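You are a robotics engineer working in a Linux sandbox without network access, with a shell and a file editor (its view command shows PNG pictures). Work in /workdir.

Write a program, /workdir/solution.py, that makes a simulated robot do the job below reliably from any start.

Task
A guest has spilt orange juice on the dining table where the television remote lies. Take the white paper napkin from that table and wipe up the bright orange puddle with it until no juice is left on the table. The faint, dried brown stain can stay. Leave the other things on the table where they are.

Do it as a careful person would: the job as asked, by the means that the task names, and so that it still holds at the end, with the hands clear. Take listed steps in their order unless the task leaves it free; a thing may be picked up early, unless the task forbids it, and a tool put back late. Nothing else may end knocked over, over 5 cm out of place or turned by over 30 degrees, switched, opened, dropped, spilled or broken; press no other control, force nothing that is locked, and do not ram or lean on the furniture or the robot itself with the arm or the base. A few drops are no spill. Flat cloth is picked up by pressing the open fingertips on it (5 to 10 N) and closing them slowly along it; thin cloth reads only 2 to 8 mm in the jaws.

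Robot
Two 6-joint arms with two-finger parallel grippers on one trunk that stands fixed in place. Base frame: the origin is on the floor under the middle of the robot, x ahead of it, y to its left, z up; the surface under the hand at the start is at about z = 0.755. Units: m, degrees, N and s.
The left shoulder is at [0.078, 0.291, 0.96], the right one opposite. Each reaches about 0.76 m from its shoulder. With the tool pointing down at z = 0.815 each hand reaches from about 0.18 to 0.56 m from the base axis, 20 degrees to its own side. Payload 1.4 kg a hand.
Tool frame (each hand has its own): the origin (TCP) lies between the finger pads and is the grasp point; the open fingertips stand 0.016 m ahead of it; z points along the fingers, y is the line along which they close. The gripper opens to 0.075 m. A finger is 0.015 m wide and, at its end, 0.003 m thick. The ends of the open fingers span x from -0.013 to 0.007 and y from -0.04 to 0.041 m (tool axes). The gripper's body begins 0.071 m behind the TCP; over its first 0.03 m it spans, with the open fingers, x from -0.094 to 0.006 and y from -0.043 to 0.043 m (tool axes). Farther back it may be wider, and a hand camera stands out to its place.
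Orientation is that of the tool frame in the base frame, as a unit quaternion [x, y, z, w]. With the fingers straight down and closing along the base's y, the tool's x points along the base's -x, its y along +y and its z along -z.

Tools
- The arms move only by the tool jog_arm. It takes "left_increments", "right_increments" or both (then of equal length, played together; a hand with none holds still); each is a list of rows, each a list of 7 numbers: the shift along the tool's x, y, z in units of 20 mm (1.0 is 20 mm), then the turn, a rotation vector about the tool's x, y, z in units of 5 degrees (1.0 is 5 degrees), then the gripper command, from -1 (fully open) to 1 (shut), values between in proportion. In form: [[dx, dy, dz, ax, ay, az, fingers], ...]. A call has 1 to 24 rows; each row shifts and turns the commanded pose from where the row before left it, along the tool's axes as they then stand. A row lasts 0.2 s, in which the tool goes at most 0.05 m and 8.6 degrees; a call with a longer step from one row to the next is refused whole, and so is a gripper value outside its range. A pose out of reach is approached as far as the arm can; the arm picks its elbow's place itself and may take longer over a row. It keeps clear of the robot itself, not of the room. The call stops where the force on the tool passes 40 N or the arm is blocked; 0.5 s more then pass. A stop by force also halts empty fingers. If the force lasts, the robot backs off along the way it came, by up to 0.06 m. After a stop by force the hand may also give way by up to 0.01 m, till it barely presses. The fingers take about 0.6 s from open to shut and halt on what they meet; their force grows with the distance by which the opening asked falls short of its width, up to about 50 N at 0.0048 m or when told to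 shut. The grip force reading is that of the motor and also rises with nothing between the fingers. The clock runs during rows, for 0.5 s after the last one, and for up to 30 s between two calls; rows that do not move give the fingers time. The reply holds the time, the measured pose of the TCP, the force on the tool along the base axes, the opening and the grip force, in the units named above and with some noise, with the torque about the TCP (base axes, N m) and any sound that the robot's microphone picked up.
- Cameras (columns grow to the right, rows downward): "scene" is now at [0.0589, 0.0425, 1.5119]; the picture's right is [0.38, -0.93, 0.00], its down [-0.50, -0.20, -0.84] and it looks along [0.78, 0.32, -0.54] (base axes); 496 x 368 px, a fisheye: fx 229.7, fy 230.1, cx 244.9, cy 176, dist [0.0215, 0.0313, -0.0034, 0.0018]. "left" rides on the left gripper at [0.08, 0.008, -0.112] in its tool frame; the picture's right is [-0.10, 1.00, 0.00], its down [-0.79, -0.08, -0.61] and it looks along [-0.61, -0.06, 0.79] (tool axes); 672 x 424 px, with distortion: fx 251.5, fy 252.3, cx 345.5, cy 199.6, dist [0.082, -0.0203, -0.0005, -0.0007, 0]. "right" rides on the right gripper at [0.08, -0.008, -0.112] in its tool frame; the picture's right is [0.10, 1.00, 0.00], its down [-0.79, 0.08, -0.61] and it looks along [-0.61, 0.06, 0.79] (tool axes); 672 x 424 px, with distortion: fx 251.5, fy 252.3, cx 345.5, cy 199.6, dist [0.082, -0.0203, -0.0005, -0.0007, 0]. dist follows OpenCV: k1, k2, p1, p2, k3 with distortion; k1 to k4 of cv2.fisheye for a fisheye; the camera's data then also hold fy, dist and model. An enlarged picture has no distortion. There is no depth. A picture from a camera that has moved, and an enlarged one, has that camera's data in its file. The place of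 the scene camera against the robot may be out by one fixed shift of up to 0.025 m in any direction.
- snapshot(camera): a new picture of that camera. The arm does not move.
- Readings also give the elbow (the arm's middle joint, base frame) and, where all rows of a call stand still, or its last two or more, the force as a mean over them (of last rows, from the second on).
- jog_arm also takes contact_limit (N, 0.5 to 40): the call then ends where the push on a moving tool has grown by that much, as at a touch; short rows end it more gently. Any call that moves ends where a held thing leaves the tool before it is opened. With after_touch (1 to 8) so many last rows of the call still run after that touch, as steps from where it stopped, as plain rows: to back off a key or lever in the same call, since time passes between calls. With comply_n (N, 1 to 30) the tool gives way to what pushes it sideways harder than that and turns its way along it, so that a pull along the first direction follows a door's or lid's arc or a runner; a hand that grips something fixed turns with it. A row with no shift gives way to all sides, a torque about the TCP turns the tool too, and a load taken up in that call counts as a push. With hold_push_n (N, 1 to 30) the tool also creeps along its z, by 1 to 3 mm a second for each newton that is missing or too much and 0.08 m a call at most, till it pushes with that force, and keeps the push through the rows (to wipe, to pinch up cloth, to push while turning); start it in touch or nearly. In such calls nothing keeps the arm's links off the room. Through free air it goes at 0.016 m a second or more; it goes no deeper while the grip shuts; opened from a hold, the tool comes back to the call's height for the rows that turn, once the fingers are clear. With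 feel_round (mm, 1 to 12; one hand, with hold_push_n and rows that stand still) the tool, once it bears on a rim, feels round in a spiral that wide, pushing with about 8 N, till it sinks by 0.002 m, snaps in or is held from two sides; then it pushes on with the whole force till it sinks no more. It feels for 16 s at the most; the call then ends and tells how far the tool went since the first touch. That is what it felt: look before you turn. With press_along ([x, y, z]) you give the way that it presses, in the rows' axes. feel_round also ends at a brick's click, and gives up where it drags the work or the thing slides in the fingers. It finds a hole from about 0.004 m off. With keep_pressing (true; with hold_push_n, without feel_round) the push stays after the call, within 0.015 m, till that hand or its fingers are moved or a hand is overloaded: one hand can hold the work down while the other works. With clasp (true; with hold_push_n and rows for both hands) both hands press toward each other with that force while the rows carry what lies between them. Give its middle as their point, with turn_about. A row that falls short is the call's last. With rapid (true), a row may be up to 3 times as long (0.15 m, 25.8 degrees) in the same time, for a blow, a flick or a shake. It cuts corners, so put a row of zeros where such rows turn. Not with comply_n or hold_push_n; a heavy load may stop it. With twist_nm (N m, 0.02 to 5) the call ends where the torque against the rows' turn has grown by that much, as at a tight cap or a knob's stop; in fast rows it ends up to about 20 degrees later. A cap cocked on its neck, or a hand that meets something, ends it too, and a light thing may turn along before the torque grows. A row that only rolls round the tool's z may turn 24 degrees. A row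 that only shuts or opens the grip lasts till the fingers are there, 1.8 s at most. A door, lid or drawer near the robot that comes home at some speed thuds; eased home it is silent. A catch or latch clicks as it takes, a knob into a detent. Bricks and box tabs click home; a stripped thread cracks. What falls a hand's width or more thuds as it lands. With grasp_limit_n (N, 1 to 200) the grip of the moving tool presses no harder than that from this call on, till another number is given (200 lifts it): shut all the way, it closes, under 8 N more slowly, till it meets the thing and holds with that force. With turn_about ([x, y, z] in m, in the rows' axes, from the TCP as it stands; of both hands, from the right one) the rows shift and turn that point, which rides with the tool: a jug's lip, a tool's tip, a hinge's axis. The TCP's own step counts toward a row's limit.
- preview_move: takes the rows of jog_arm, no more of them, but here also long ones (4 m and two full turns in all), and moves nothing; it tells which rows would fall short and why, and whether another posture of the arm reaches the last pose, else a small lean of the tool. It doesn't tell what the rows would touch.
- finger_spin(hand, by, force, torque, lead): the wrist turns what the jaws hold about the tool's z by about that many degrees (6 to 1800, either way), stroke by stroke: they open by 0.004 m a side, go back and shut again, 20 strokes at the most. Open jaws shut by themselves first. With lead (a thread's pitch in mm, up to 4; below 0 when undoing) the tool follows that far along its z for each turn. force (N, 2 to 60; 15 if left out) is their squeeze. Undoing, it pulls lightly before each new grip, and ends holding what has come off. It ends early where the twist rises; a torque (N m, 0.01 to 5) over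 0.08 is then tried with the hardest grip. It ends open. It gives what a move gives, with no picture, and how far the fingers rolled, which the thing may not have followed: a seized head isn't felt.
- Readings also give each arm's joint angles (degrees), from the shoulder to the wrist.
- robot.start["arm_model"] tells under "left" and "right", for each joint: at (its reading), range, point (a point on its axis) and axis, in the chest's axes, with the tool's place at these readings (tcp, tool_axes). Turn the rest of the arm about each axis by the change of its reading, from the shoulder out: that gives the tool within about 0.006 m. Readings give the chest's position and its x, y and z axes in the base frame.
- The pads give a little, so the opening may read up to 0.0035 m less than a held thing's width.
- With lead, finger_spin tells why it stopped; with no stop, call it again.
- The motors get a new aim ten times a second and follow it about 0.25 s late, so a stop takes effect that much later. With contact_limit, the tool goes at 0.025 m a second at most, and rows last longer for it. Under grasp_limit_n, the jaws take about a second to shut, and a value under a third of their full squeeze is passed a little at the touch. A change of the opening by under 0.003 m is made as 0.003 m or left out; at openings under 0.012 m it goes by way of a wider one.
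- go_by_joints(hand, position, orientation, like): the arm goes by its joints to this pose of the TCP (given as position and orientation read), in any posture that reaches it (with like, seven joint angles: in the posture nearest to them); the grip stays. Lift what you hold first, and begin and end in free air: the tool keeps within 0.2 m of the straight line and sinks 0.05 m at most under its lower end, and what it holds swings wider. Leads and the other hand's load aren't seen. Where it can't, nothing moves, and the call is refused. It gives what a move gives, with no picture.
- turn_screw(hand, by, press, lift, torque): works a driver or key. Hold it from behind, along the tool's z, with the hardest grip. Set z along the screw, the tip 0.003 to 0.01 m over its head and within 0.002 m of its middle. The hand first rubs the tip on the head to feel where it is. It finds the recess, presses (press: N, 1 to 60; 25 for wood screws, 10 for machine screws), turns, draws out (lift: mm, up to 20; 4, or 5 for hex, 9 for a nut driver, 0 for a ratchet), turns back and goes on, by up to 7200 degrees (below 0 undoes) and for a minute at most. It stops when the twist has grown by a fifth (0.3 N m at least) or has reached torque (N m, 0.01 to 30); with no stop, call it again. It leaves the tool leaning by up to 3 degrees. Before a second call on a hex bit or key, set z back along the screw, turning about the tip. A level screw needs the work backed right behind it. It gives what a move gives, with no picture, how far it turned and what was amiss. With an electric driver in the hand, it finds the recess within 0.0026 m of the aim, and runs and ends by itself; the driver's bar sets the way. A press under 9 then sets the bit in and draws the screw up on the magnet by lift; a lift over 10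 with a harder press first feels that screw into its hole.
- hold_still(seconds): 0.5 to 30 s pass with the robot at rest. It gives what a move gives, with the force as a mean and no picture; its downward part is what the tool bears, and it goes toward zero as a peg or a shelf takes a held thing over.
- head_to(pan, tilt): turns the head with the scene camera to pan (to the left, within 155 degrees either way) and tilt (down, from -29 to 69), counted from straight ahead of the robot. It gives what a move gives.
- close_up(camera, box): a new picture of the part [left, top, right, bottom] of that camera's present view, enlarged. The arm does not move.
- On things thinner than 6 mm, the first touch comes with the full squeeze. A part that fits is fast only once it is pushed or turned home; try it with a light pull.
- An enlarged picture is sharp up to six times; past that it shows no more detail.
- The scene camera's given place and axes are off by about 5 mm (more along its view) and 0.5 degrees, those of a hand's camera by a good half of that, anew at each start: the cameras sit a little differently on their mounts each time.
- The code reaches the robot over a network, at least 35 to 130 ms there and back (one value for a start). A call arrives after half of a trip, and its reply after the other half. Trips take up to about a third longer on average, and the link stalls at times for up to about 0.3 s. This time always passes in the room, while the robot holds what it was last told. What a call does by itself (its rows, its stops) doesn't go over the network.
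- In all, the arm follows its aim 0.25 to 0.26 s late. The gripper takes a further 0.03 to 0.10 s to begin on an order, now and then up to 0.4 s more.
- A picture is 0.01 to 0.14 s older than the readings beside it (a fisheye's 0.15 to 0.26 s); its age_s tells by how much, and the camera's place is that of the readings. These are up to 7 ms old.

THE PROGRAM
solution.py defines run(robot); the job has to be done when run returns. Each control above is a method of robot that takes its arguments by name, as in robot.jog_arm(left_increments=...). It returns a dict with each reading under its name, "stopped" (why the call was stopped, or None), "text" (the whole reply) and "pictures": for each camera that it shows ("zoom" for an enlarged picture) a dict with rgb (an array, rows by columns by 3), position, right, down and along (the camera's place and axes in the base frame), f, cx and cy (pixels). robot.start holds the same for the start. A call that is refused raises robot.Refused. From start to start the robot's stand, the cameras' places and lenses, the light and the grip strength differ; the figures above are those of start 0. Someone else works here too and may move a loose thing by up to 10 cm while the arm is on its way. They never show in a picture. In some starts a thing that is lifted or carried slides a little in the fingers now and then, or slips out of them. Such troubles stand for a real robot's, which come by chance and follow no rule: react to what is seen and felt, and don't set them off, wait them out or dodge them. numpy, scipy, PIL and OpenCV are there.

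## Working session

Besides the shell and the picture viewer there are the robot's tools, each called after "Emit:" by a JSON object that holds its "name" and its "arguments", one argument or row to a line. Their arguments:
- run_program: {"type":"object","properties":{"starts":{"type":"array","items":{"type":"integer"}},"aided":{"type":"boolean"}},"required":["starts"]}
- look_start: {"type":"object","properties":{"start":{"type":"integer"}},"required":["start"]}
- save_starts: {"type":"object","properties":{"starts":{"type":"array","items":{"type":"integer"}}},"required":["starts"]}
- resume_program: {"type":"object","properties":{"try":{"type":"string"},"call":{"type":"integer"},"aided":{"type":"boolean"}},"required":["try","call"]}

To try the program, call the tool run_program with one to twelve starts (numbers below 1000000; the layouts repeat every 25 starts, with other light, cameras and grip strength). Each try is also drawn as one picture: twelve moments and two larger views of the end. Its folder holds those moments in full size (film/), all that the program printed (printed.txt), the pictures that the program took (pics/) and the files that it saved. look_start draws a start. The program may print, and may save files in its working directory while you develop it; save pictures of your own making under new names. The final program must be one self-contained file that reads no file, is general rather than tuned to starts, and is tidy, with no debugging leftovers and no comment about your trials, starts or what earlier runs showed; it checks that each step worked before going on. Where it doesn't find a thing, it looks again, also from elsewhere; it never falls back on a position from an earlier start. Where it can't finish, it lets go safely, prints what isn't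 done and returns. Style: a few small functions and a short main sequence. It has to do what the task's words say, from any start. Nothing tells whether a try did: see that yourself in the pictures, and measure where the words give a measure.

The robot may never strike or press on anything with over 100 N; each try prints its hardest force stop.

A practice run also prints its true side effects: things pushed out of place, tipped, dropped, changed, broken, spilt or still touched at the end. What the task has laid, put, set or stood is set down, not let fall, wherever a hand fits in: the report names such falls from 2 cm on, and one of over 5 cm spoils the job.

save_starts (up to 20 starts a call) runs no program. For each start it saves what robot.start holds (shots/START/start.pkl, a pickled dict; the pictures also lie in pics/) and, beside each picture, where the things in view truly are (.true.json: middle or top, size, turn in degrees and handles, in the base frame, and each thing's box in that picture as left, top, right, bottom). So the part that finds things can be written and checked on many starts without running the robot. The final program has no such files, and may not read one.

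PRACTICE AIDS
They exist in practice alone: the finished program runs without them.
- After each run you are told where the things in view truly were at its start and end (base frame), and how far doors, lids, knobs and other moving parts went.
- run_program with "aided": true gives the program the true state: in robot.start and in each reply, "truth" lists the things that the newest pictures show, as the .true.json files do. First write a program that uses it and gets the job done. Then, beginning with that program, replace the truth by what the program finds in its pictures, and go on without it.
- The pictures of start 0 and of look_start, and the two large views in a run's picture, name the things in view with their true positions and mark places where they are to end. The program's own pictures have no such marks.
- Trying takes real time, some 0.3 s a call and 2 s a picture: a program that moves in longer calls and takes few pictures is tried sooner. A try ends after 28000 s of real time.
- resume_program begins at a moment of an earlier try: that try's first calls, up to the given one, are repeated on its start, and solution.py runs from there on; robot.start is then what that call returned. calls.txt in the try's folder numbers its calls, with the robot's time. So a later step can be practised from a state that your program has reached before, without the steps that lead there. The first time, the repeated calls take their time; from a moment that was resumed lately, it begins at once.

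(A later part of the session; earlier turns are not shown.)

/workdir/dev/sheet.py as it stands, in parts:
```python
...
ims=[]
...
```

Emit:
{"name": "run_program", "arguments": {
  "starts": [0]
}}

```text
start 0: the program ran to its end; ended at 161 s after 109 calls; force stops 0; side effects: none; picture: runs/011_start0/film.png
truly, at the start (base frame, m): paper napkin middle [0.651, 0.143, 0.755], its own corners [[0.577, 0.02, 0.755], [0.769, 0.066, 0.755], [0.724, 0.259, 0.757], [0.532, 0.214, 0.755]], 100% lying open; remote power button middle [0.322, 0.134, 0.778], slid to -0.0 (shut 0.0, open 0.003); remote channel up button middle [0.328, 0.095, 0.778], slid to -0.0 (shut 0.0, open 0.003); remote channel down button middle [0.332, 0.066, 0.778], slid to -0.0 (shut 0.0, open 0.003); television remote middle [0.33, 0.08, 0.765], turned 8.0 degrees; remote volume down button middle [0.339, 0.015, 0.778], slid to -0.0 (shut 0.0, open 0.003); dollar coin middle [0.27, -0.12, 0.756], turned 20.0 degrees; remote volume up button middle [0.336, 0.037, 0.778], slid to -0.0 (shut 0.0, open 0.003); dollar coin middle [0.26, -0.2, 0.756], turned 80.0 degrees; plastic juice cup middle [0.35, -0.35, 0.801], turned 0.0 degrees
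truly, at the end (base frame, m): paper napkin middle [0.588, 0.158, 0.764], its own corners [[0.568, 0.139, 0.759], [0.671, 0.158, 0.755], [0.641, 0.153, 0.755], [0.606, 0.212, 0.756]], 28% lying open; plastic juice cup middle [0.35, -0.35, 0.801], turned 0.0 degrees; dollar coin middle [0.26, -0.2, 0.756], turned 80.0 degrees; remote power button middle [0.322, 0.134, 0.778], slid to -0.0 (shut 0.0, open 0.003); dollar coin middle [0.27, -0.12, 0.756], turned 20.0 degrees; remote channel up button middle [0.328, 0.095, 0.778], slid to -0.0 (shut 0.0, open 0.003); breakfast roll middle [0.6, -0.432, 0.778]; used breakfast plate middle [0.6, -0.43, 0.762], turned 0.0 degrees; television remote middle [0.33, 0.08, 0.765], turned 8.0 degrees; remote channel down button middle [0.332, 0.066, 0.778], slid to -0.0 (shut 0.0, open 0.003); remote volume up button middle [0.336, 0.037, 0.778], slid to -0.0 (shut 0.0, open 0.003)
truly, parts that move: remote power button slides from 0 (shut) to 3 (open) mm: -0 at the start, -0 to -0 on the way, -0 at the end; remote channel up button slides from 0 (shut) to 3 (open) mm: -0 at the start, -0 to -0 on the way, -0 at the end; remote channel down button slides from 0 (shut) to 3 (open) mm: -0 at the start, -0 to -0 on the way, -0 at the end; remote volume down button slides from 0 (shut) to 3 (open) mm: -0 at the start, -0 to -0 on the way, -0 at the end; remote volume up button slides from 0 (shut) to 3 (open) mm: -0 at the start, -0 to -0 on the way, -0 at the end
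Done: the juice is wiped up and the napkin lies on the table again.
```

View /workdir/runs/011_start0/film.png

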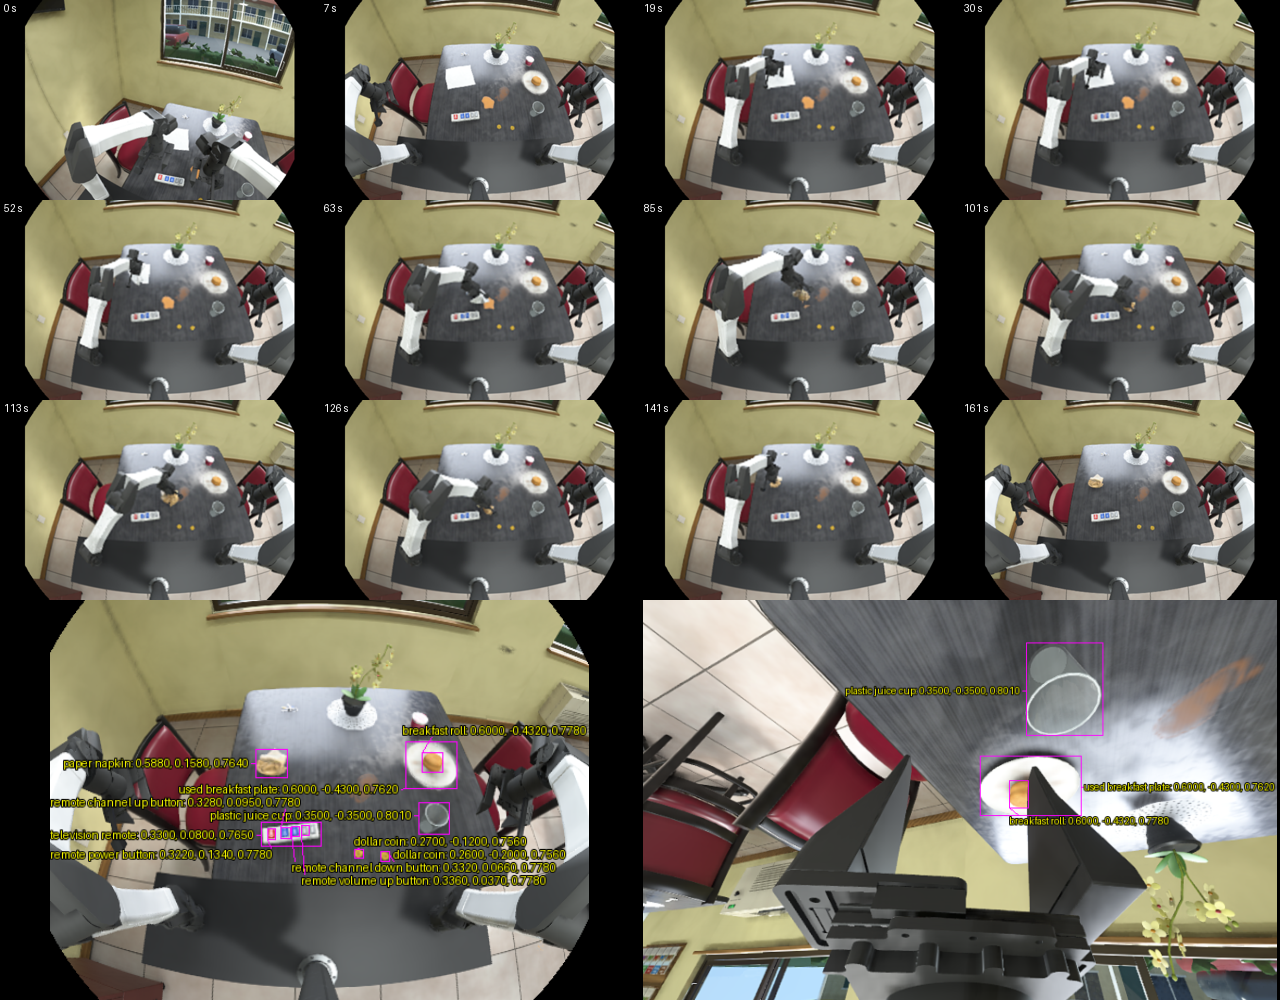

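```bash
cd /workdir/runs/011_start0 && ls . film && cat log.txt
```

```text
.:
calls.txt
d01_napkin.jpg
d02_moved0.jpg
d03_juice.jpg
d04_path.jpg
d05_juice.jpg
d06_path.jpg
d07_juice.jpg
d08_path.jpg
d09_juice.jpg
d10_napkin.jpg
d11_juice.jpg
film
film.png
log.txt
pics
printed.txt
solution.py

film:
00_0s.png
01_7s.png
02_19s.png
03_30s.png
04_52s.png
05_63s.png
06_85s.png
07_101s.png
08_113s.png
09_126s.png
10_141s.png
11_161s.png
1 t=1.8 l n=6 tip=[0.2661 0.4191 0.9827] lean=14 F=[-3.1, -3.0, -3.2] mF= gap=0.0751 
2 t=4.2 r n=8 tip=[ 0.2672 -0.4187  0.9764] lean=15 F=[0.7, -1.7, 0.1] mF= gap=0.0751 
13 t=9.4 l n=1 tip=[0.2663 0.4195 0.9829] lean=15 F=[-1.3, -2.1, -1.2] mF=-1.49 gap=0.0751 
napkin [0.657 0.142] 0.041955
15 t=13.6 l n=17 tip=[0.6282 0.1491 0.7889] lean=29 F=[-5.0, 1.3, 1.4] mF= gap=0.0751 
level0 0.0
17 t=15.5 l n=4 tip=[0.6377 0.1425 0.7613] lean=32 F=[-11.2, 1.7, 6.1] mF= gap=0.0751 
18 t=16.7 l n=3 tip=[0.6378 0.1424 0.7615] lean=32 F=[-5.5, -0.3, 4.0] mF=3.66 gap=0.0749 
19 t=17.5 l n=1 tip=[0.6405 0.142  0.7615] lean=32 F=[-0.3, -1.0, 3.5] mF= gap=0.0751 
20 t=18.7 l n=3 tip=[0.6405 0.1421 0.7612] lean=32 F=[-3.8, 0.2, 5.2] mF=4.93 gap=0.0749 
21 t=19.5 l n=1 tip=[0.6419 0.1418 0.7602] lean=32 F=[-9.1, 2.2, 5.2] mF= gap=0.0749 
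22 t=20.3 l n=1 tip=[0.6421 0.1418 0.7587] lean=31 F=[-12.9, 3.3, 5.0] mF= gap=0.0749 
23 t=21.2 l n=1 tip=[0.6424 0.1416 0.7579] lean=31 F=[-3.1, 0.6, 0.7] mF= gap=0.0751 
24 t=22.0 l n=1 tip=[0.6422 0.1421 0.7568] lean=31 F=[-5.4, 1.8, 3.2] mF= gap=0.0751 
25 t=22.8 l n=1 tip=[0.6469 0.1394 0.7601] lean=33 F=[9.6, -2.2, 4.2] mF= gap=0.0749 
26 t=23.6 l n=1 tip=[0.6456 0.1405 0.7583] lean=33 F=[-6.9, 1.3, 4.1] mF= gap=0.0751 
27 t=24.4 l n=1 tip=[0.6445 0.1402 0.7565] lean=32 F=[-5.5, 1.5, 3.2] mF= gap=0.0751 
28 t=25.1 l n=1 tip=[0.6451 0.1408 0.7575] lean=32 F=[0.5, 0.1, 4.7] mF= gap=0.0749 
29 t=26.0 l n=1 tip=[0.6455 0.1411 0.759 ] lean=32 F=[4.3, -1.8, 4.2] mF= gap=0.0749 
30 t=26.8 l n=1 tip=[0.6475 0.1412 0.7609] lean=34 F=[-9.2, 0.5, 3.5] mF= gap=0.0749 
level 1.5 spot [0.629 0.145]
31 t=27.8 l n=2 tip=[0.6227 0.1501 0.7645] lean=27 F=[-6.9, 2.4, -2.3] mF= gap=0.0751 
32 t=29.1 l n=4 tip=[0.6368 0.1459 0.7572] lean=30 F=[-4.0, 0.9, 3.2] mF= gap=0.0751 
33 t=30.3 l n=3 tip=[0.6368 0.1458 0.7571] lean=30 F=[-4.3, 1.2, 3.2] mF=2.91 gap=0.0751 
34 t=31.3 l n=2 tip=[0.6462 0.1437 0.7562] lean=32 F=[-6.8, 1.7, 6.4] mF= gap=0.0751 
35 t=32.5 l n=3 tip=[0.6462 0.1437 0.7562] lean=32 F=[-5.7, 1.6, 5.9] mF=6.13 gap=0.0751 
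36 t=33.3 l n=1 tip=[0.6491 0.1433 0.7558] lean=33 F=[-8.4, 1.6, 6.7] mF= gap=0.0751 
37 t=34.5 l n=3 tip=[0.6492 0.1433 0.7558] lean=33 F=[-6.5, 1.6, 7.2] mF=6.89 gap=0.0751 
38 t=35.3 l n=1 tip=[0.6504 0.1429 0.7558] lean=33 F=[-4.9, 1.0, 6.8] mF= gap=0.0751 
39 t=36.5 l n=3 tip=[0.6504 0.1429 0.7558] lean=33 F=[-4.6, 1.9, 6.7] mF=6.81 gap=0.0751 
40 t=37.3 l n=1 tip=[0.6518 0.1426 0.7558] lean=33 F=[-7.1, 1.8, 8.3] mF= gap=0.0751 
41 t=38.5 l n=3 tip=[0.6518 0.1426 0.7559] lean=33 F=[-5.7, 2.3, 7.3] mF=7.17 gap=0.0751 
42 t=51.6 l n=17 tip=[0.6589 0.137  0.7557] lean=35 F=[-5.9, 1.4, 5.9] mF=6.15 gap=0.0022 
43 t=53.8 l n=8 tip=[0.6267 0.1479 0.8243] lean=31 F=[9.0, -2.9, 0.1] mF= gap=0.0022 
44 t=57.3 l n=14 tip=[0.602  0.1551 0.9378] lean=24 F=[5.8, -1.2, 0.8] mF= gap=0.0022 
45 t=58.3 l n=2 tip=[0.602  0.1552 0.9376] lean=24 F=[5.1, -1.5, 0.1] mF=0.44 gap=0.0022 
## After 0 rounds, 59.48 cm2 of juice are to be seen.
51 t=61.1 l n=4 tip=[0.5318 0.0425 0.9228] lean=17 F=[-0.8, 0.6, 0.5] mF= gap=0.0022 
52 t=63.1 l n=7 tip=[ 0.4703 -0.0076  0.7776] lean=16 F=[-5.5, 4.9, 0.8] mF= gap=0.0022 
53 t=64.3 l n=3 tip=[ 0.4753 -0.0112  0.7555] lean=17 F=[-0.9, 0.9, 4.5] mF= gap=0.0022 
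54 t=65.5 l n=3 tip=[ 0.4751 -0.0114  0.7555] lean=17 F=[-0.3, 1.2, 4.7] mF=3.83 gap=0.0022 
55 t=66.3 l n=1 tip=[ 0.4762 -0.0119  0.7541] lean=17 F=[-4.8, 3.1, 5.8] mF= gap=0.0022 
56 t=67.5 l n=3 tip=[ 0.476  -0.0124  0.7542] lean=18 F=[-1.6, 1.8, 5.1] mF=5.49 gap=0.0022 
57 t=72.9 l n=24 tip=[ 0.4586 -0.1051  0.7561] lean=21 F=[5.1, -6.6, 2.1] mF= gap=0.0022 
58 t=78.3 l n=24 tip=[ 0.4362 -0.0913  0.7554] lean=18 F=[-5.2, 6.8, 6.9] mF= gap=0.0022 
59 t=83.2 l n=22 tip=[ 0.4339 -0.0456  0.7541] lean=20 F=[3.6, -7.1, 2.5] mF= gap=0.0022 
60 t=85.2 l n=7 tip=[ 0.4284 -0.0193  0.8963] lean=14 F=[5.3, -2.8, 0.3] mF= gap=0.0022 
61 t=87.5 l n=8 tip=[0.5981 0.1562 0.9464] lean=24 F=[-12.1, 1.9, -2.9] mF= gap=0.0022 
62 t=88.5 l n=2 tip=[0.5983 0.1571 0.9467] lean=24 F=[-7.0, 0.3, -2.0] mF=-2.05 gap=0.0022 
## After 1 rounds, 6.36 cm2 of juice are to be seen.
68 t=91.1 l n=4 tip=[0.5476 0.0386 0.9161] lean=20 F=[-8.3, 4.1, -2.4] mF= gap=0.0022 
69 t=93.1 l n=7 tip=[ 0.4908 -0.0179  0.7778] lean=16 F=[-4.0, 3.9, 3.1] mF= gap=0.0022 
70 t=94.3 l n=3 tip=[ 0.4948 -0.0222  0.757 ] lean=17 F=[2.4, 0.1, 3.8] mF= gap=0.0022 
71 t=95.5 l n=3 tip=[ 0.4945 -0.0221  0.7567] lean=17 F=[-0.1, 0.7, 4.6] mF=5.03 gap=0.0022 
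72 t=100.9 l n=24 tip=[ 0.398  -0.0754  0.7555] lean=19 F=[-4.7, 2.4, 4.0] mF= gap=0.0022 
73 t=106.4 l n=24 tip=[ 0.4645 -0.0787  0.7559] lean=20 F=[8.6, -5.5, 1.6] mF= gap=0.0022 
74 t=111.8 l n=24 tip=[ 0.4635 -0.1052  0.7557] lean=17 F=[-10.6, 7.6, 3.6] mF= gap=0.0022 
75 t=113.0 l n=3 tip=[ 0.4909 -0.1022  0.7556] lean=19 F=[-6.5, 4.1, 2.5] mF= gap=0.0022 
76 t=115.0 l n=7 tip=[ 0.4893 -0.0924  0.8931] lean=24 F=[-1.5, 1.8, -3.3] mF= gap=0.0022 
77 t=117.2 l n=8 tip=[0.5961 0.1548 0.947 ] lean=24 F=[-9.9, 1.5, -3.5] mF= gap=0.0022 
78 t=118.2 l n=2 tip=[0.5963 0.1553 0.9471] lean=24 F=[-6.9, 1.3, -1.9] mF=-2.13 gap=0.0022 
## After 2 rounds, 0.38 cm2 of juice are to be seen.
84 t=121.4 l n=7 tip=[ 0.4421 -0.0183  0.9158] lean=15 F=[3.3, -0.4, 0.4] mF= gap=0.0022 
85 t=123.5 l n=7 tip=[ 0.3839 -0.0665  0.7772] lean=16 F=[-0.7, 1.1, 2.3] mF= gap=0.0022 
86 t=124.6 l n=3 tip=[ 0.3881 -0.0722  0.7579] lean=18 F=[-0.8, 1.8, 6.7] mF= gap=0.0022 
87 t=125.8 l n=3 tip=[ 0.3883 -0.0723  0.7582] lean=18 F=[-1.9, 1.9, 4.4] mF=5.15 gap=0.0022 
88 t=127.8 l n=7 tip=[ 0.3882 -0.0892  0.7571] lean=18 F=[-3.6, 5.4, 4.4] mF= gap=0.0022 
89 t=129.8 l n=7 tip=[ 0.3739 -0.0828  0.8957] lean=14 F=[-1.5, 1.4, -2.7] mF= gap=0.0022 
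90 t=132.6 l n=10 tip=[0.5993 0.1564 0.9492] lean=24 F=[-13.7, 2.6, -5.6] mF= gap=0.0022 
91 t=133.6 l n=2 tip=[0.5995 0.1562 0.9493] lean=24 F=[-7.2, 1.3, -2.1] mF=-2.52 gap=0.0022 
## After 3 rounds, 0.00 cm2 of juice are to be seen.
97 t=138.1 l n=13 tip=[0.6391 0.1482 0.9134] lean=39 F=[2.3, -1.1, 0.5] mF= gap=0.0022 
98 t=140.6 l n=9 tip=[0.5762 0.1628 0.76  ] lean=16 F=[-2.8, 0.4, 1.5] mF= gap=0.0022 
99 t=141.5 l n=2 tip=[0.5761 0.1628 0.7599] lean=16 F=[-4.1, 1.0, 1.7] mF=1.92 gap=0.0022 
100 t=153.9 l n=7 tip=[0.5751 0.1626 0.7584] lean=16 F=[-0.9, -0.1, 1.0] mF=1.6 gap=0.0745 
101 t=155.7 l n=6 tip=[0.5684 0.1654 0.8058] lean=16 F=[-4.7, 1.4, -2.5] mF= gap=0.0749 
102 t=156.9 l n=3 tip=[0.5722 0.1642 0.896 ] lean=23 F=[10.9, -2.1, 0.1] mF= gap=0.0749 
103 t=159.3 l n=9 tip=[0.2734 0.4244 0.976 ] lean=15 F=[2.7, -0.1, 0.9] mF= gap=0.0749 
napkin [0.646 0.175] 0.006462
## Done: the juice is wiped up and the napkin lies on the table again.
```

```bash
cd /workdir && cat dev/sheet.py; cat > dev/ov.py <<'E'
import sys,glob,cv2,numpy as np,os
out=sys.argv[1]; cols=int(sys.argv[2]); sc=float(sys.argv[3]); ims=[]
for f in sys.argv[4:]:
    im=cv2.imread(f)[120:,150:800]
    im=cv2.resize(im,None,fx=sc,fy=sc,interpolation=cv2.INTER_AREA)
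    cv2.putText(im,os.path.basename(os.path.dirname(f))[4:]+' '+os.path.basename(f)[:-4],(4,14),0,0.5,(0,255,255),1)
    ims.append(im)
while len(ims)%cols: ims.append(np.zeros_like(ims[0]))
cv2.imwrite(out,np.vstack([np.hstack(ims[i:i+cols]) for i in range(0,len(ims),cols)]))
E
python3 dev/ov.py dev/t.png 4 0.65 runs/011_start0/d{02,03,04,05,06,07,08,09,10,11}*.jpg
```

```text
import sys, cv2, numpy as np, os
out=sys.argv[1]; cols=int(sys.argv[2]); H=int(sys.argv[3]); fs=sys.argv[4:]
ims=[]
for f in fs:
    i=cv2.imread(f); i=cv2.resize(i,(int(i.shape[1]*H/i.shape[0]),H),interpolation=cv2.INTER_AREA)
    cv2.putText(i,os.path.basename(f)[:-4],(5,15),0,0.5,(0,0,255),1); ims.append(i)
rows=[np.hstack(ims[j:j+cols]) for j in range(0,len(ims),cols)]
W=max(r.shape[1] for r in rows)
cv2.imwrite(out,np.vstack([np.pad(r,((0,0),(0,W-r.shape[1]),(0,0))) for r in rows]))
```

View /workdir/dev/t.png

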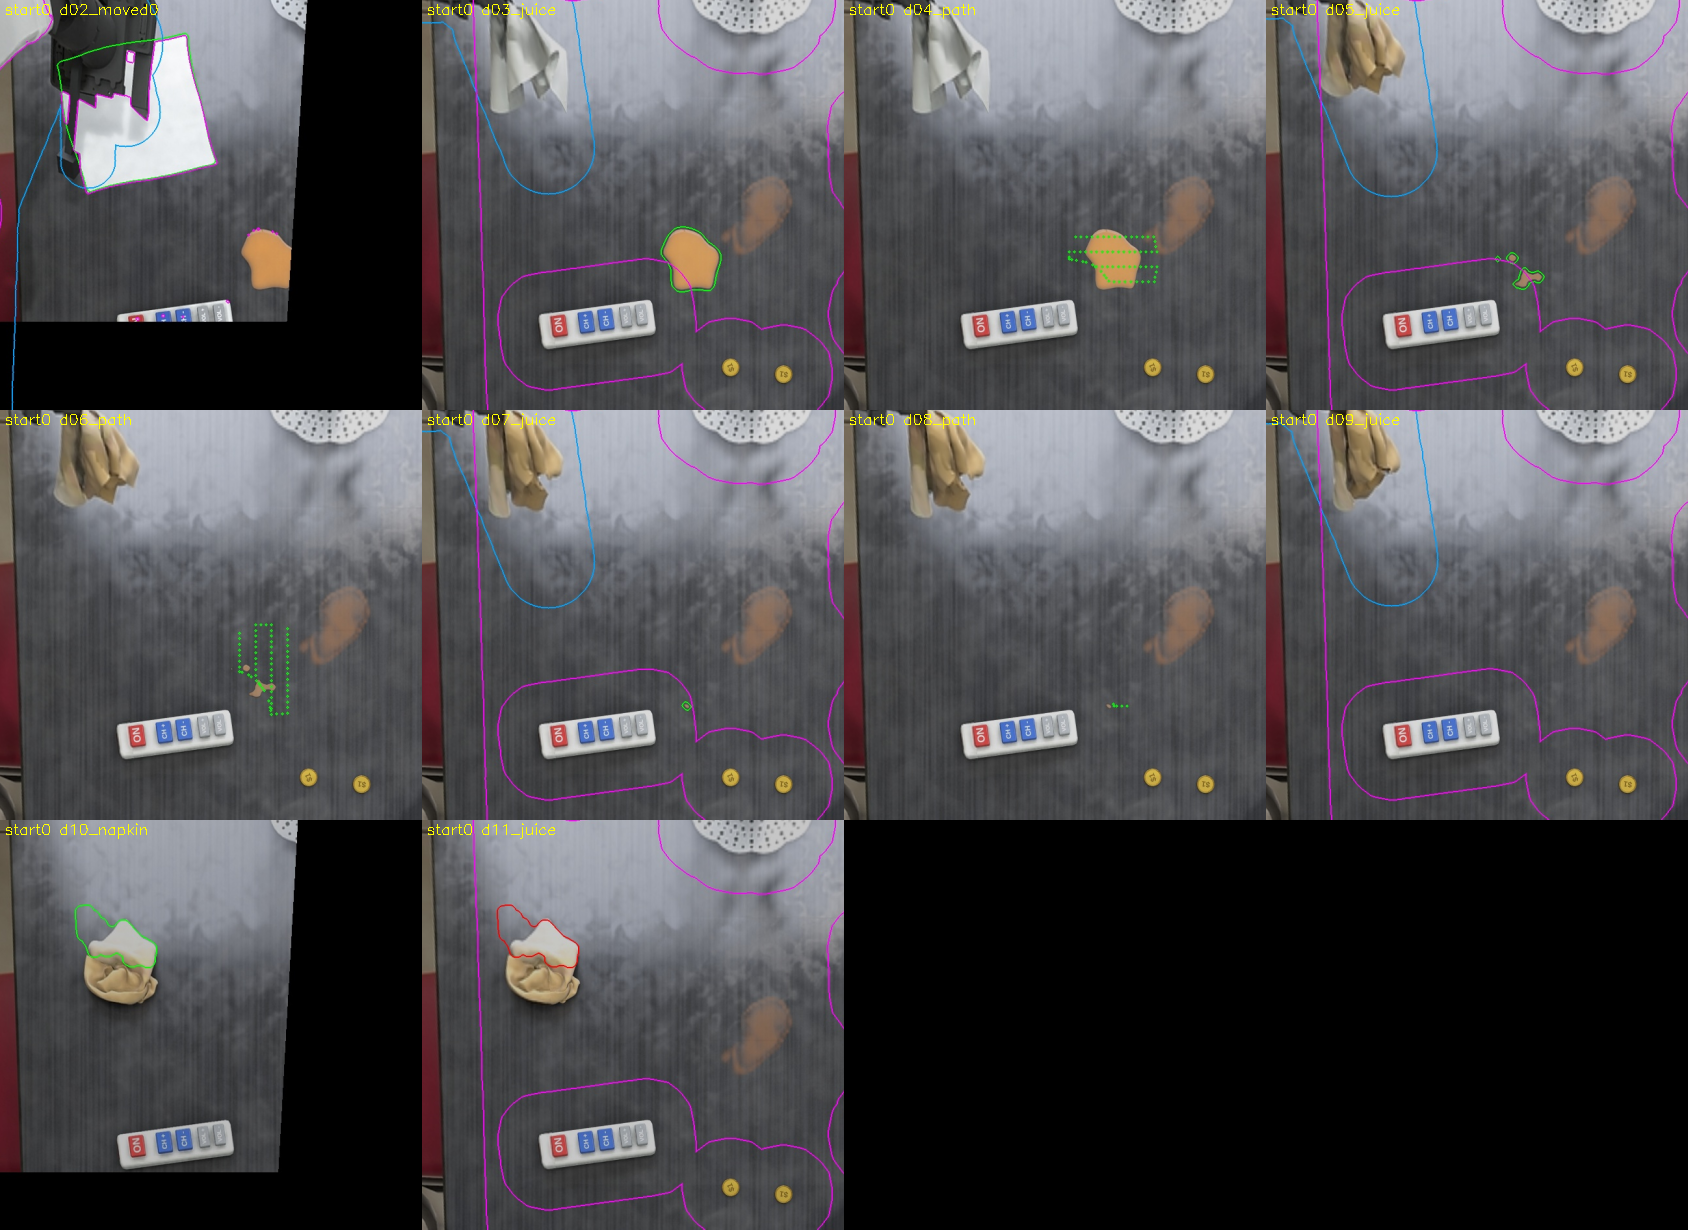

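Emit:
{"name": "run_program", "arguments": {
  "starts": [1,2,3,4,5,6,7,8]
}}

```text
start 1: the program ran to its end; ended at 157 s after 102 calls; force stops 0; side effects: none; picture: runs/012_start1/film.png
truly, at the start (base frame, m): paper napkin middle [0.651, 0.043, 0.755], its own corners [[0.577, -0.08, 0.755], [0.769, -0.034, 0.755], [0.724, 0.159, 0.757], [0.532, 0.114, 0.755]], 100% lying open; remote power button middle [0.322, 0.034, 0.778], slid to -0.0 (shut 0.0, open 0.003); remote channel up button middle [0.328, -0.005, 0.778], slid to -0.0 (shut 0.0, open 0.003); remote channel down button middle [0.332, -0.034, 0.778], slid to -0.0 (shut 0.0, open 0.003); television remote middle [0.33, -0.02, 0.765], turned 8.0 degrees; dollar coin middle [0.27, -0.22, 0.756], turned 20.0 degrees; remote volume up button middle [0.336, -0.063, 0.778], slid to -0.0 (shut 0.0, open 0.003); remote volume down button middle [0.339, -0.085, 0.778], slid to -0.0 (shut 0.0, open 0.003); dollar coin middle [0.26, -0.3, 0.756], turned 80.0 degrees; plastic juice cup middle [0.35, -0.45, 0.801], turned 0.0 degrees
truly, at the end (base frame, m): paper napkin middle [0.574, 0.061, 0.763], its own corners [[0.58, 0.09, 0.755], [0.665, 0.068, 0.755], [0.617, 0.037, 0.755], [0.536, 0.088, 0.755]], 31% lying open; plastic juice cup middle [0.35, -0.45, 0.801], turned 0.0 degrees; dollar coin middle [0.26, -0.3, 0.756], turned 80.0 degrees; dollar coin middle [0.27, -0.22, 0.756], turned 20.0 degrees; remote volume down button middle [0.339, -0.085, 0.778], slid to -0.0 (shut 0.0, open 0.003); breakfast roll middle [0.6, -0.532, 0.778]; remote volume up button middle [0.336, -0.063, 0.778], slid to -0.0 (shut 0.0, open 0.003); used breakfast plate middle [0.6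, -0.53, 0.762], turned 0.0 degrees; remote power button middle [0.322, 0.034, 0.778], slid to -0.0 (shut 0.0, open 0.003); remote channel down button middle [0.332, -0.034, 0.778], slid to -0.0 (shut 0.0, open 0.003)
truly, parts that move: remote power button slides from 0 (shut) to 3 (open) mm: -0 at the start, -0 to -0 on the way, -0 at the end; remote channel up button slides from 0 (shut) to 3 (open) mm: -0 at the start, -0 to -0 on the way, -0 at the end; remote channel down button slides from 0 (shut) to 3 (open) mm: -0 at the start, -0 to -0 on the way, -0 at the end; remote volume up button slides from 0 (shut) to 3 (open) mm: -0 at the start, -0 to -0 on the way, -0 at the end; remote volume down button slides from 0 (shut) to 3 (open) mm: -0 at the start, -0 to -0 on the way, -0 at the end
Done: the juice is wiped up and the napkin lies on the table again.

start 2: the program ran to its end; ended at 141 s after 94 calls; force stops 0; side effects: none; picture: runs/012_start2/film.png
truly, at the start (base frame, m): paper napkin middle [0.651, 0.093, 0.755], its own corners [[0.577, -0.03, 0.755], [0.769, 0.016, 0.755], [0.724, 0.209, 0.757], [0.532, 0.164, 0.755]], 100% lying open; remote power button middle [0.322, 0.084, 0.778], slid to -0.0 (shut 0.0, open 0.003); dollar coin middle [0.27, -0.17, 0.756], turned 20.0 degrees; remote channel up button middle [0.328, 0.045, 0.778], slid to -0.0 (shut 0.0, open 0.003); dollar coin middle [0.26, -0.25, 0.756], turned 80.0 degrees; remote volume down button middle [0.339, -0.035, 0.778], slid to -0.0 (shut 0.0, open 0.003); remote channel down button middle [0.332, 0.016, 0.778], slid to -0.0 (shut 0.0, open 0.003); television remote middle [0.33, 0.03, 0.765], turned 8.0 degrees; remote volume up button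 middle [0.336, -0.013, 0.778], slid to -0.0 (shut 0.0, open 0.003); plastic juice cup middle [0.35, -0.4, 0.801], turned 0.0 degrees; breakfast roll middle [0.6, -0.482, 0.778]; used breakfast plate middle [0.6, -0.48, 0.762], turned 0.0 degrees
truly, at the end (base frame, m): paper napkin middle [0.59, 0.125, 0.763], its own corners [[0.569, 0.116, 0.755], [0.672, 0.093, 0.755], [0.628, 0.126, 0.755], [0.553, 0.178, 0.755]], 34% lying open; plastic juice cup middle [0.35, -0.4, 0.801], turned 0.0 degrees; dollar coin middle [0.26, -0.25, 0.756], turned 80.0 degrees; dollar coin middle [0.27, -0.17, 0.756], turned 20.0 degrees; remote power button middle [0.322, 0.084, 0.778], slid to -0.0 (shut 0.0, open 0.003); breakfast roll middle [0.6, -0.482, 0.778]; used breakfast plate middle [0.6, -0.48, 0.762], turned 0.0 degrees; remote channel up button middle [0.328, 0.045, 0.778], slid to -0.0 (shut 0.0, open 0.003); remote volume down button middle [0.339, -0.035, 0.778], slid to -0.0 (shut 0.0, open 0.003)
truly, parts that move: remote power button slides from 0 (shut) to 3 (open) mm: -0 at the start, -0 to -0 on the way, -0 at the end; remote channel up button slides from 0 (shut) to 3 (open) mm: -0 at the start, -0 to -0 on the way, -0 at the end; remote volume down button slides from 0 (shut) to 3 (open) mm: -0 at the start, -0 to -0 on the way, -0 at the end; remote channel down button slides from 0 (shut) to 3 (open) mm: -0 at the start, -0 to -0 on the way, -0 at the end; remote volume up button slides from 0 (shut) to 3 (open) mm: -0 at the start, -0 to -0 on the way, -0 at the end
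Done: the juice is wiped up and the napkin lies on the table again.

start 3: the program ran to its end; ended at 128 s after 87 calls; force stops 0; side effects: none; picture: runs/012_start3/film.png
truly, at the start (base frame, m): paper napkin middle [0.651, 0.143, 0.755], its own corners [[0.577, 0.02, 0.755], [0.769, 0.066, 0.755], [0.724, 0.259, 0.757], [0.532, 0.214, 0.755]], 100% lying open; dollar coin middle [0.27, -0.12, 0.756], turned 20.0 degrees; remote volume down button middle [0.339, 0.015, 0.778], slid to -0.0 (shut 0.0, open 0.003); dollar coin middle [0.26, -0.2, 0.756], turned 80.0 degrees; remote volume up button middle [0.336, 0.037, 0.778], slid to -0.0 (shut 0.0, open 0.003); remote power button middle [0.322, 0.134, 0.778], slid to -0.0 (shut 0.0, open 0.003); remote channel up button middle [0.328, 0.095, 0.778], slid to -0.0 (shut 0.0, open 0.003); remote channel down button middle [0.332, 0.066, 0.778], slid to -0.0 (shut 0.0, open 0.003); plastic juice cup middle [0.35, -0.35, 0.801], turned 0.0 degrees; television remote middle [0.33, 0.08, 0.765], turned 8.0 degrees; breakfast roll middle [0.6, -0.432, 0.778]; used breakfast plate middle [0.6, -0.43, 0.762], turned 0.0 degrees
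truly, at the end (base frame, m): paper napkin middle [0.595, 0.151, 0.765], its own corners [[0.582, 0.156, 0.755], [0.685, 0.151, 0.755], [0.642, 0.135, 0.757], [0.572, 0.218, 0.757]], 27% lying open; plastic juice cup middle [0.35, -0.35, 0.801], turned 0.0 degrees; dollar coin middle [0.26, -0.2, 0.756], turned 80.0 degrees; remote power button middle [0.322, 0.134, 0.778], slid to -0.0 (shut 0.0, open 0.003); dollar coin middle [0.27, -0.12, 0.756], turned 20.0 degrees; remote channel up button middle [0.328, 0.095, 0.778], slid to -0.0 (shut 0.0, open 0.003); breakfast roll middle [0.6, -0.432, 0.778]; television remote middle [0.33, 0.08, 0.765], turned 8.0 degrees; used breakfast plate middle [0.6, -0.43, 0.762], turned 0.0 degrees; remote channel down button middle [0.332, 0.066, 0.778], slid to -0.0 (shut 0.0, open 0.003); remote volume up button middle [0.336, 0.037, 0.778], slid to -0.0 (shut 0.0, open 0.003)
truly, parts that move: remote volume down button slides from 0 (shut) to 3 (open) mm: -0 at the start, -0 to -0 on the way, -0 at the end; remote volume up button slides from 0 (shut) to 3 (open) mm: -0 at the start, -0 to -0 on the way, -0 at the end; remote power button slides from 0 (shut) to 3 (open) mm: -0 at the start, -0 to -0 on the way, -0 at the end; remote channel up button slides from 0 (shut) to 3 (open) mm: -0 at the start, -0 to -0 on the way, -0 at the end; remote channel down button slides from 0 (shut) to 3 (open) mm: -0 at the start, -0 to -0 on the way, -0 at the end
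Done: the juice is wiped up and the napkin lies on the table again.

start 4: the program ran to its end; ended at 232 s after 178 calls; force stops 0; side effects: none; picture: runs/012_start4/film.png
truly, at the start (base frame, m): paper napkin middle [0.651, 0.043, 0.755], its own corners [[0.577, -0.08, 0.755], [0.769, -0.034, 0.755], [0.724, 0.159, 0.757], [0.532, 0.114, 0.755]], 100% lying open; remote volume down button middle [0.339, -0.085, 0.778], slid to -0.0 (shut 0.0, open 0.003); dollar coin middle [0.27, -0.22, 0.756], turned 20.0 degrees; remote volume up button middle [0.336, -0.063, 0.778], slid to -0.0 (shut 0.0, open 0.003); remote power button middle [0.322, 0.034, 0.778], slid to -0.0 (shut 0.0, open 0.003); remote channel up button middle [0.328, -0.005, 0.778], slid to -0.0 (shut 0.0, open 0.003); remote channel down button middle [0.332, -0.034, 0.778], slid to -0.0 (shut 0.0, open 0.003); dollar coin middle [0.26, -0.3, 0.756], turned 80.0 degrees; television remote middle [0.33, -0.02, 0.765], turned 8.0 degrees; plastic juice cup middle [0.35, -0.45, 0.801], turned 0.0 degrees
truly, at the end (base frame, m): paper napkin middle [0.559, 0.08, 0.765], its own corners [[0.603, 0.065, 0.756], [0.617, 0.047, 0.757], [0.582, 0.067, 0.757], [0.542, 0.102, 0.755]], 20% lying open; plastic juice cup middle [0.35, -0.45, 0.801], turned 0.0 degrees; dollar coin middle [0.26, -0.3, 0.756], turned 80.0 degrees; dollar coin middle [0.27, -0.22, 0.756], turned 20.0 degrees; remote volume down button middle [0.339, -0.085, 0.778], slid to -0.0 (shut 0.0, open 0.003); breakfast roll middle [0.6, -0.532, 0.778]; remote volume up button middle [0.336, -0.063, 0.778], slid to -0.0 (shut 0.0, open 0.003); used breakfast plate middle [0.6, -0.53, 0.762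], turned 0.0 degrees; remote channel down button middle [0.332, -0.034, 0.778], slid to -0.0 (shut 0.0, open 0.003)
truly, parts that move: remote volume down button slides from 0 (shut) to 3 (open) mm: -0 at the start, -0 to -0 on the way, -0 at the end; remote volume up button slides from 0 (shut) to 3 (open) mm: -0 at the start, -0 to -0 on the way, -0 at the end; remote power button slides from 0 (shut) to 3 (open) mm: -0 at the start, -0 to -0 on the way, -0 at the end; remote channel up button slides from 0 (shut) to 3 (open) mm: -0 at the start, -0 to -0 on the way, -0 at the end; remote channel down button slides from 0 (shut) to 3 (open) mm: -0 at the start, -0 to -0 on the way, -0 at the end
Trying again: the napkin had to be drawn nearer first.
Done: the juice is wiped up and the napkin lies on the table again.

start 5: the program ran to its end; ended at 187 s after 124 calls; force stops 0; side effects: none; picture: runs/012_start5/film.png
truly, at the start (base frame, m): paper napkin middle [0.651, 0.093, 0.755], its own corners [[0.577, -0.03, 0.755], [0.769, 0.016, 0.755], [0.724, 0.209, 0.757], [0.532, 0.164, 0.755]], 100% lying open; remote power button middle [0.322, 0.084, 0.778], slid to -0.0 (shut 0.0, open 0.003); remote channel up button middle [0.328, 0.045, 0.778], slid to -0.0 (shut 0.0, open 0.003); dollar coin middle [0.27, -0.17, 0.756], turned 20.0 degrees; remote channel down button middle [0.332, 0.016, 0.778], slid to -0.0 (shut 0.0, open 0.003); dollar coin middle [0.26, -0.25, 0.756], turned 80.0 degrees; television remote middle [0.33, 0.03, 0.765], turned 8.0 degrees; remote volume down button middle [0.339, -0.035, 0.778], slid to -0.0 (shut 0.0, open 0.003); plastic juice cup middle [0.35, -0.4, 0.801], turned 0.0 degrees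; remote volume up button middle [0.336, -0.013, 0.778], slid to -0.0 (shut 0.0, open 0.003); breakfast roll middle [0.6, -0.482, 0.778]; used breakfast plate middle [0.6, -0.48, 0.762], turned 0.0 degrees
truly, at the end (base frame, m): paper napkin middle [0.578, 0.106, 0.764], its own corners [[0.603, 0.1, 0.755], [0.652, 0.126, 0.755], [0.625, 0.103, 0.757], [0.547, 0.147, 0.762]], 27% lying open; plastic juice cup middle [0.35, -0.4, 0.801], turned 0.0 degrees; dollar coin middle [0.26, -0.25, 0.756], turned 80.0 degrees; dollar coin middle [0.27, -0.17, 0.756], turned 20.0 degrees; remote power button middle [0.322, 0.084, 0.778], slid to -0.0 (shut 0.0, open 0.003); breakfast roll middle [0.6, -0.482, 0.778]; used breakfast plate middle [0.6, -0.48, 0.762], turned 0.0 degrees; remote channel up button middle [0.328, 0.045, 0.778], slid to -0.0 (shut 0.0, open 0.003); remote volume down button middle [0.339, -0.035, 0.778], slid to -0.0 (shut 0.0, open 0.003)
truly, parts that move: remote power button slides from 0 (shut) to 3 (open) mm: -0 at the start, -0 to -0 on the way, -0 at the end; remote channel up button slides from 0 (shut) to 3 (open) mm: -0 at the start, -0 to -0 on the way, -0 at the end; remote channel down button slides from 0 (shut) to 3 (open) mm: -0 at the start, -0 to -0 on the way, -0 at the end; remote volume down button slides from 0 (shut) to 3 (open) mm: -0 at the start, -0 to -0 on the way, -0 at the end; remote volume up button slides from 0 (shut) to 3 (open) mm: -0 at the start, -0 to -0 on the way, -0 at the end
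Done: the juice is wiped up and the napkin lies on the table again.

start 6: the program ran to its end; ended at 133 s after 89 calls; force stops 0; side effects: none; picture: runs/012_start6/film.png
truly, at the start (base frame, m): paper napkin middle [0.651, 0.143, 0.755], its own corners [[0.577, 0.02, 0.755], [0.769, 0.066, 0.755], [0.724, 0.259, 0.757], [0.532, 0.214, 0.755]], 100% lying open; remote power button middle [0.322, 0.134, 0.778], slid to -0.0 (shut 0.0, open 0.003); remote channel up button middle [0.328, 0.095, 0.778], slid to -0.0 (shut 0.0, open 0.003); remote channel down button middle [0.332, 0.066, 0.778], slid to -0.0 (shut 0.0, open 0.003); dollar coin middle [0.27, -0.12, 0.756], turned 20.0 degrees; television remote middle [0.33, 0.08, 0.765], turned 8.0 degrees; remote volume down button middle [0.339, 0.015, 0.778], slid to -0.0 (shut 0.0, open 0.003); dollar coin middle [0.26, -0.2, 0.756], turned 80.0 degrees; remote volume up button middle [0.336, 0.037, 0.778], slid to -0.0 (shut 0.0, open 0.003); plastic juice cup middle [0.35, -0.35, 0.801], turned 0.0 degrees
truly, at the end (base frame, m): paper napkin middle [0.597, 0.18, 0.763], its own corners [[0.601, 0.152, 0.762], [0.686, 0.169, 0.755], [0.613, 0.205, 0.755], [0.554, 0.189, 0.755]], 32% lying open; plastic juice cup middle [0.35, -0.35, 0.801], turned 0.0 degrees; dollar coin middle [0.26, -0.2, 0.756], turned 80.0 degrees; remote power button middle [0.322, 0.134, 0.778], slid to -0.0 (shut 0.0, open 0.003); dollar coin middle [0.27, -0.12, 0.756], turned 20.0 degrees; remote channel up button middle [0.328, 0.095, 0.778], slid to -0.0 (shut 0.0, open 0.003); breakfast roll middle [0.6, -0.432, 0.778]; television remote middle [0.33, 0.08, 0.765], turned 8.0 degrees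; remote channel down button middle [0.332, 0.066, 0.778], slid to -0.0 (shut 0.0, open 0.003); used breakfast plate middle [0.6, -0.43, 0.762], turned 0.0 degrees; remote volume up button middle [0.336, 0.037, 0.778], slid to -0.0 (shut 0.0, open 0.003)
truly, parts that move: remote power button slides from 0 (shut) to 3 (open) mm: -0 at the start, -0 to -0 on the way, -0 at the end; remote channel up button slides from 0 (shut) to 3 (open) mm: -0 at the start, -0 to -0 on the way, -0 at the end; remote channel down button slides from 0 (shut) to 3 (open) mm: -0 at the start, -0 to -0 on the way, -0 at the end; remote volume down button slides from 0 (shut) to 3 (open) mm: -0 at the start, -0 to -0 on the way, -0 at the end; remote volume up button slides from 0 (shut) to 3 (open) mm: -0 at the start, -0 to -0 on the way, -0 at the end
Done: the juice is wiped up and the napkin lies on the table again.

start 7: the program ran to its end; ended at 135 s after 96 calls; force stops 0; side effects: none; picture: runs/012_start7/film.png
truly, at the start (base frame, m): paper napkin middle [0.651, 0.043, 0.755], its own corners [[0.577, -0.08, 0.755], [0.769, -0.034, 0.755], [0.724, 0.159, 0.757], [0.532, 0.114, 0.755]], 100% lying open; remote power button middle [0.322, 0.034, 0.778], slid to -0.0 (shut 0.0, open 0.003); remote channel up button middle [0.328, -0.005, 0.778], slid to -0.0 (shut 0.0, open 0.003); remote volume down button middle [0.339, -0.085, 0.778], slid to -0.0 (shut 0.0, open 0.003); remote channel down button middle [0.332, -0.034, 0.778], slid to -0.0 (shut 0.0, open 0.003); dollar coin middle [0.27, -0.22, 0.756], turned 20.0 degrees; television remote middle [0.33, -0.02, 0.765], turned 8.0 degrees; remote volume up button middle [0.336,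 -0.063, 0.778], slid to -0.0 (shut 0.0, open 0.003); dollar coin middle [0.26, -0.3, 0.756], turned 80.0 degrees; plastic juice cup middle [0.35, -0.45, 0.801], turned 0.0 degrees; breakfast roll middle [0.6, -0.532, 0.778]
truly, at the end (base frame, m): paper napkin middle [0.582, 0.075, 0.764], its own corners [[0.597, 0.057, 0.755], [0.632, 0.097, 0.755], [0.608, 0.081, 0.755], [0.541, 0.123, 0.755]], 30% lying open; plastic juice cup middle [0.35, -0.45, 0.801], turned 0.0 degrees; dollar coin middle [0.26, -0.3, 0.756], turned 80.0 degrees; dollar coin middle [0.27, -0.22, 0.756], turned 20.0 degrees; remote volume down button middle [0.339, -0.085, 0.778], slid to -0.0 (shut 0.0, open 0.003); breakfast roll middle [0.6, -0.532, 0.778]; remote volume up button middle [0.336, -0.063, 0.778], slid to -0.0 (shut 0.0, open 0.003); used breakfast plate middle [0.6, -0.53, 0.762], turned 0.0 degrees; remote channel down button middle [0.332, -0.034, 0.778], slid to -0.0 (shut 0.0, open 0.003); remote power button middle [0.322, 0.034, 0.778], slid to -0.0 (shut 0.0, open 0.003)
truly, parts that move: remote power button slides from 0 (shut) to 3 (open) mm: -0 at the start, -0 to -0 on the way, -0 at the end; remote channel up button slides from 0 (shut) to 3 (open) mm: -0 at the start, -0 to -0 on the way, -0 at the end; remote volume down button slides from 0 (shut) to 3 (open) mm: -0 at the start, -0 to -0 on the way, -0 at the end; remote channel down button slides from 0 (shut) to 3 (open) mm: -0 at the start, -0 to -0 on the way, -0 at the end; remote volume up button slides from 0 (shut) to 3 (open) mm: -0 at the start, -0 to -0 on the way, -0 at the end
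Done: the juice is wiped up and the napkin lies on the table again.

start 8: the program ran to its end; ended at 135 s after 100 calls; force stops 0; side effects: none; picture: runs/012_start8/film.png
truly, at the start (base frame, m): paper napkin middle [0.651, 0.093, 0.755], its own corners [[0.577, -0.03, 0.755], [0.769, 0.016, 0.755], [0.724, 0.209, 0.757], [0.532, 0.164, 0.755]], 100% lying open; remote volume down button middle [0.339, -0.035, 0.778], slid to -0.0 (shut 0.0, open 0.003); remote power button middle [0.322, 0.084, 0.778], slid to -0.0 (shut 0.0, open 0.003); remote volume up button middle [0.336, -0.013, 0.778], slid to -0.0 (shut 0.0, open 0.003); remote channel up button middle [0.328, 0.045, 0.778], slid to -0.0 (shut 0.0, open 0.003); dollar coin middle [0.27, -0.17, 0.756], turned 20.0 degrees; remote channel down button middle [0.332, 0.016, 0.778], slid to -0.0 (shut 0.0, open 0.003); television remote middle [0.33, 0.03, 0.765], turned 8.0 degrees; dollar coin middle [0.26, -0.25, 0.756], turned 80.0 degrees; plastic juice cup middle [0.35, -0.4, 0.801], turned 0.0 degrees; breakfast roll middle [0.6, -0.482, 0.778]; used breakfast plate middle [0.6, -0.48, 0.762], turned 0.0 degrees
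truly, at the end (base frame, m): paper napkin middle [0.579, 0.109, 0.765], its own corners [[0.614, 0.115, 0.755], [0.645, 0.139, 0.755], [0.633, 0.103, 0.755], [0.546, 0.165, 0.763]], 25% lying open; plastic juice cup middle [0.35, -0.4, 0.801], turned 0.0 degrees; dollar coin middle [0.26, -0.25, 0.756], turned 80.0 degrees; dollar coin middle [0.27, -0.17, 0.756], turned 20.0 degrees; breakfast roll middle [0.6, -0.482, 0.778]; remote power button middle [0.322, 0.084, 0.778], slid to -0.0 (shut 0.0, open 0.003); used breakfast plate middle [0.6, -0.48, 0.762], turned 0.0 degrees; remote channel up button middle [0.328, 0.045, 0.778], slid to -0.0 (shut 0.0, open 0.003); remote volume down button middle [0.339, -0.035, 0.778], slid to -0.0 (shut 0.0, open 0.003)
truly, parts that move: remote volume down button slides from 0 (shut) to 3 (open) mm: -0 at the start, -0 to -0 on the way, -0 at the end; remote power button slides from 0 (shut) to 3 (open) mm: -0 at the start, -0 to -0 on the way, -0 at the end; remote volume up button slides from 0 (shut) to 3 (open) mm: -0 at the start, -0 to -0 on the way, -0 at the end; remote channel up button slides from 0 (shut) to 3 (open) mm: -0 at the start, -0 to -0 on the way, -0 at the end; remote channel down button slides from 0 (shut) to 3 (open) mm: -0 at the start, -0 to -0 on the way, -0 at the end
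Done: the juice is wiped up and the napkin lies on the table again.
```

```bash
cd /workdir; for s in 1 2 3 4 5 6 7 8; do echo "== $s"; grep -E "^##|^level |^napkin|>>" runs/012_start$s/log.txt | sed 's/## After \([0-9]*\) rounds, \([0-9.]*\) cm2.*/r\1:\2/' | tr '\n' ';' | cut -c1-600; echo; done; python3 dev/ov.py dev/t.png 4 0.65 $(for s in 1 2 3 4 5 6 7 8; do ls runs/012_start$s/d*_juice.jpg | tail -1; done)
```

```text
== 1
napkin [0.647 0.036] 0.040711;level 0.4 spot [0.599 0.061];r0:58.10;r1:13.59;r2:2.71;r3:0.00;napkin [0.617 0.041] 0.003894;## Done: the juice is wiped up and the napkin lies on the table again.;

== 2
napkin [0.66  0.095] 0.04254;level 1.3 spot [0.619 0.112];r0:59.66;r1:13.09;r2:0.00;napkin [0.643 0.127] 0.007541;## Done: the juice is wiped up and the napkin lies on the table again.;

== 3
napkin [0.632 0.152] 0.038959;level 1.3 spot [0.631 0.153];r0:55.81;r1:19.39;r2:0.00;napkin [0.623 0.178] 0.006064;## Done: the juice is wiped up and the napkin lies on the table again.;

== 4
napkin [0.685 0.043] 0.043365;## Trying again: the napkin had to be drawn nearer first.;napkin [0.578 0.075] 0.042845;level -1.1 spot [0.577 0.077];r0:61.16;r1:50.80;r2:10.15;r3:3.04;r4:0.40;r5:0.00;napkin [0.617 0.067] 0.008787;## Done: the juice is wiped up and the napkin lies on the table again.;

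== 5
napkin [0.665 0.099] 0.042598;level -2.4 spot [0.62  0.115];r0:60.34;r1:30.31;r2:1.96;r3:1.31;r4:0.00;napkin [0.646 0.131] 0.006751;## Done: the juice is wiped up and the napkin lies on the table again.;

== 6
napkin [0.675 0.153] 0.041444999999999996;level -1.5 spot [0.634 0.164];r0:59.18;r1:63.81;r2:0.00;napkin [0.674 0.192] 0.0058379999999999994;## Done: the juice is wiped up and the napkin lies on the table again.;

== 7
napkin [0.647 0.049] 0.040909;level -0.6 spot [0.603 0.07 ];r0:57.50;r1:37.44;r2:0.00;napkin [0.611 0.066] 0.004313;## Done: the juice is wiped up and the napkin lies on the table again.;

== 8
napkin [0.675 0.086] 0.041478999999999995;level -0.9 spot [0.619 0.112];r0:58.44;r1:40.53;r2:0.00;napkin [0.636 0.107] 0.006305;## Done: the juice is wiped up and the napkin lies on the table again.;
```

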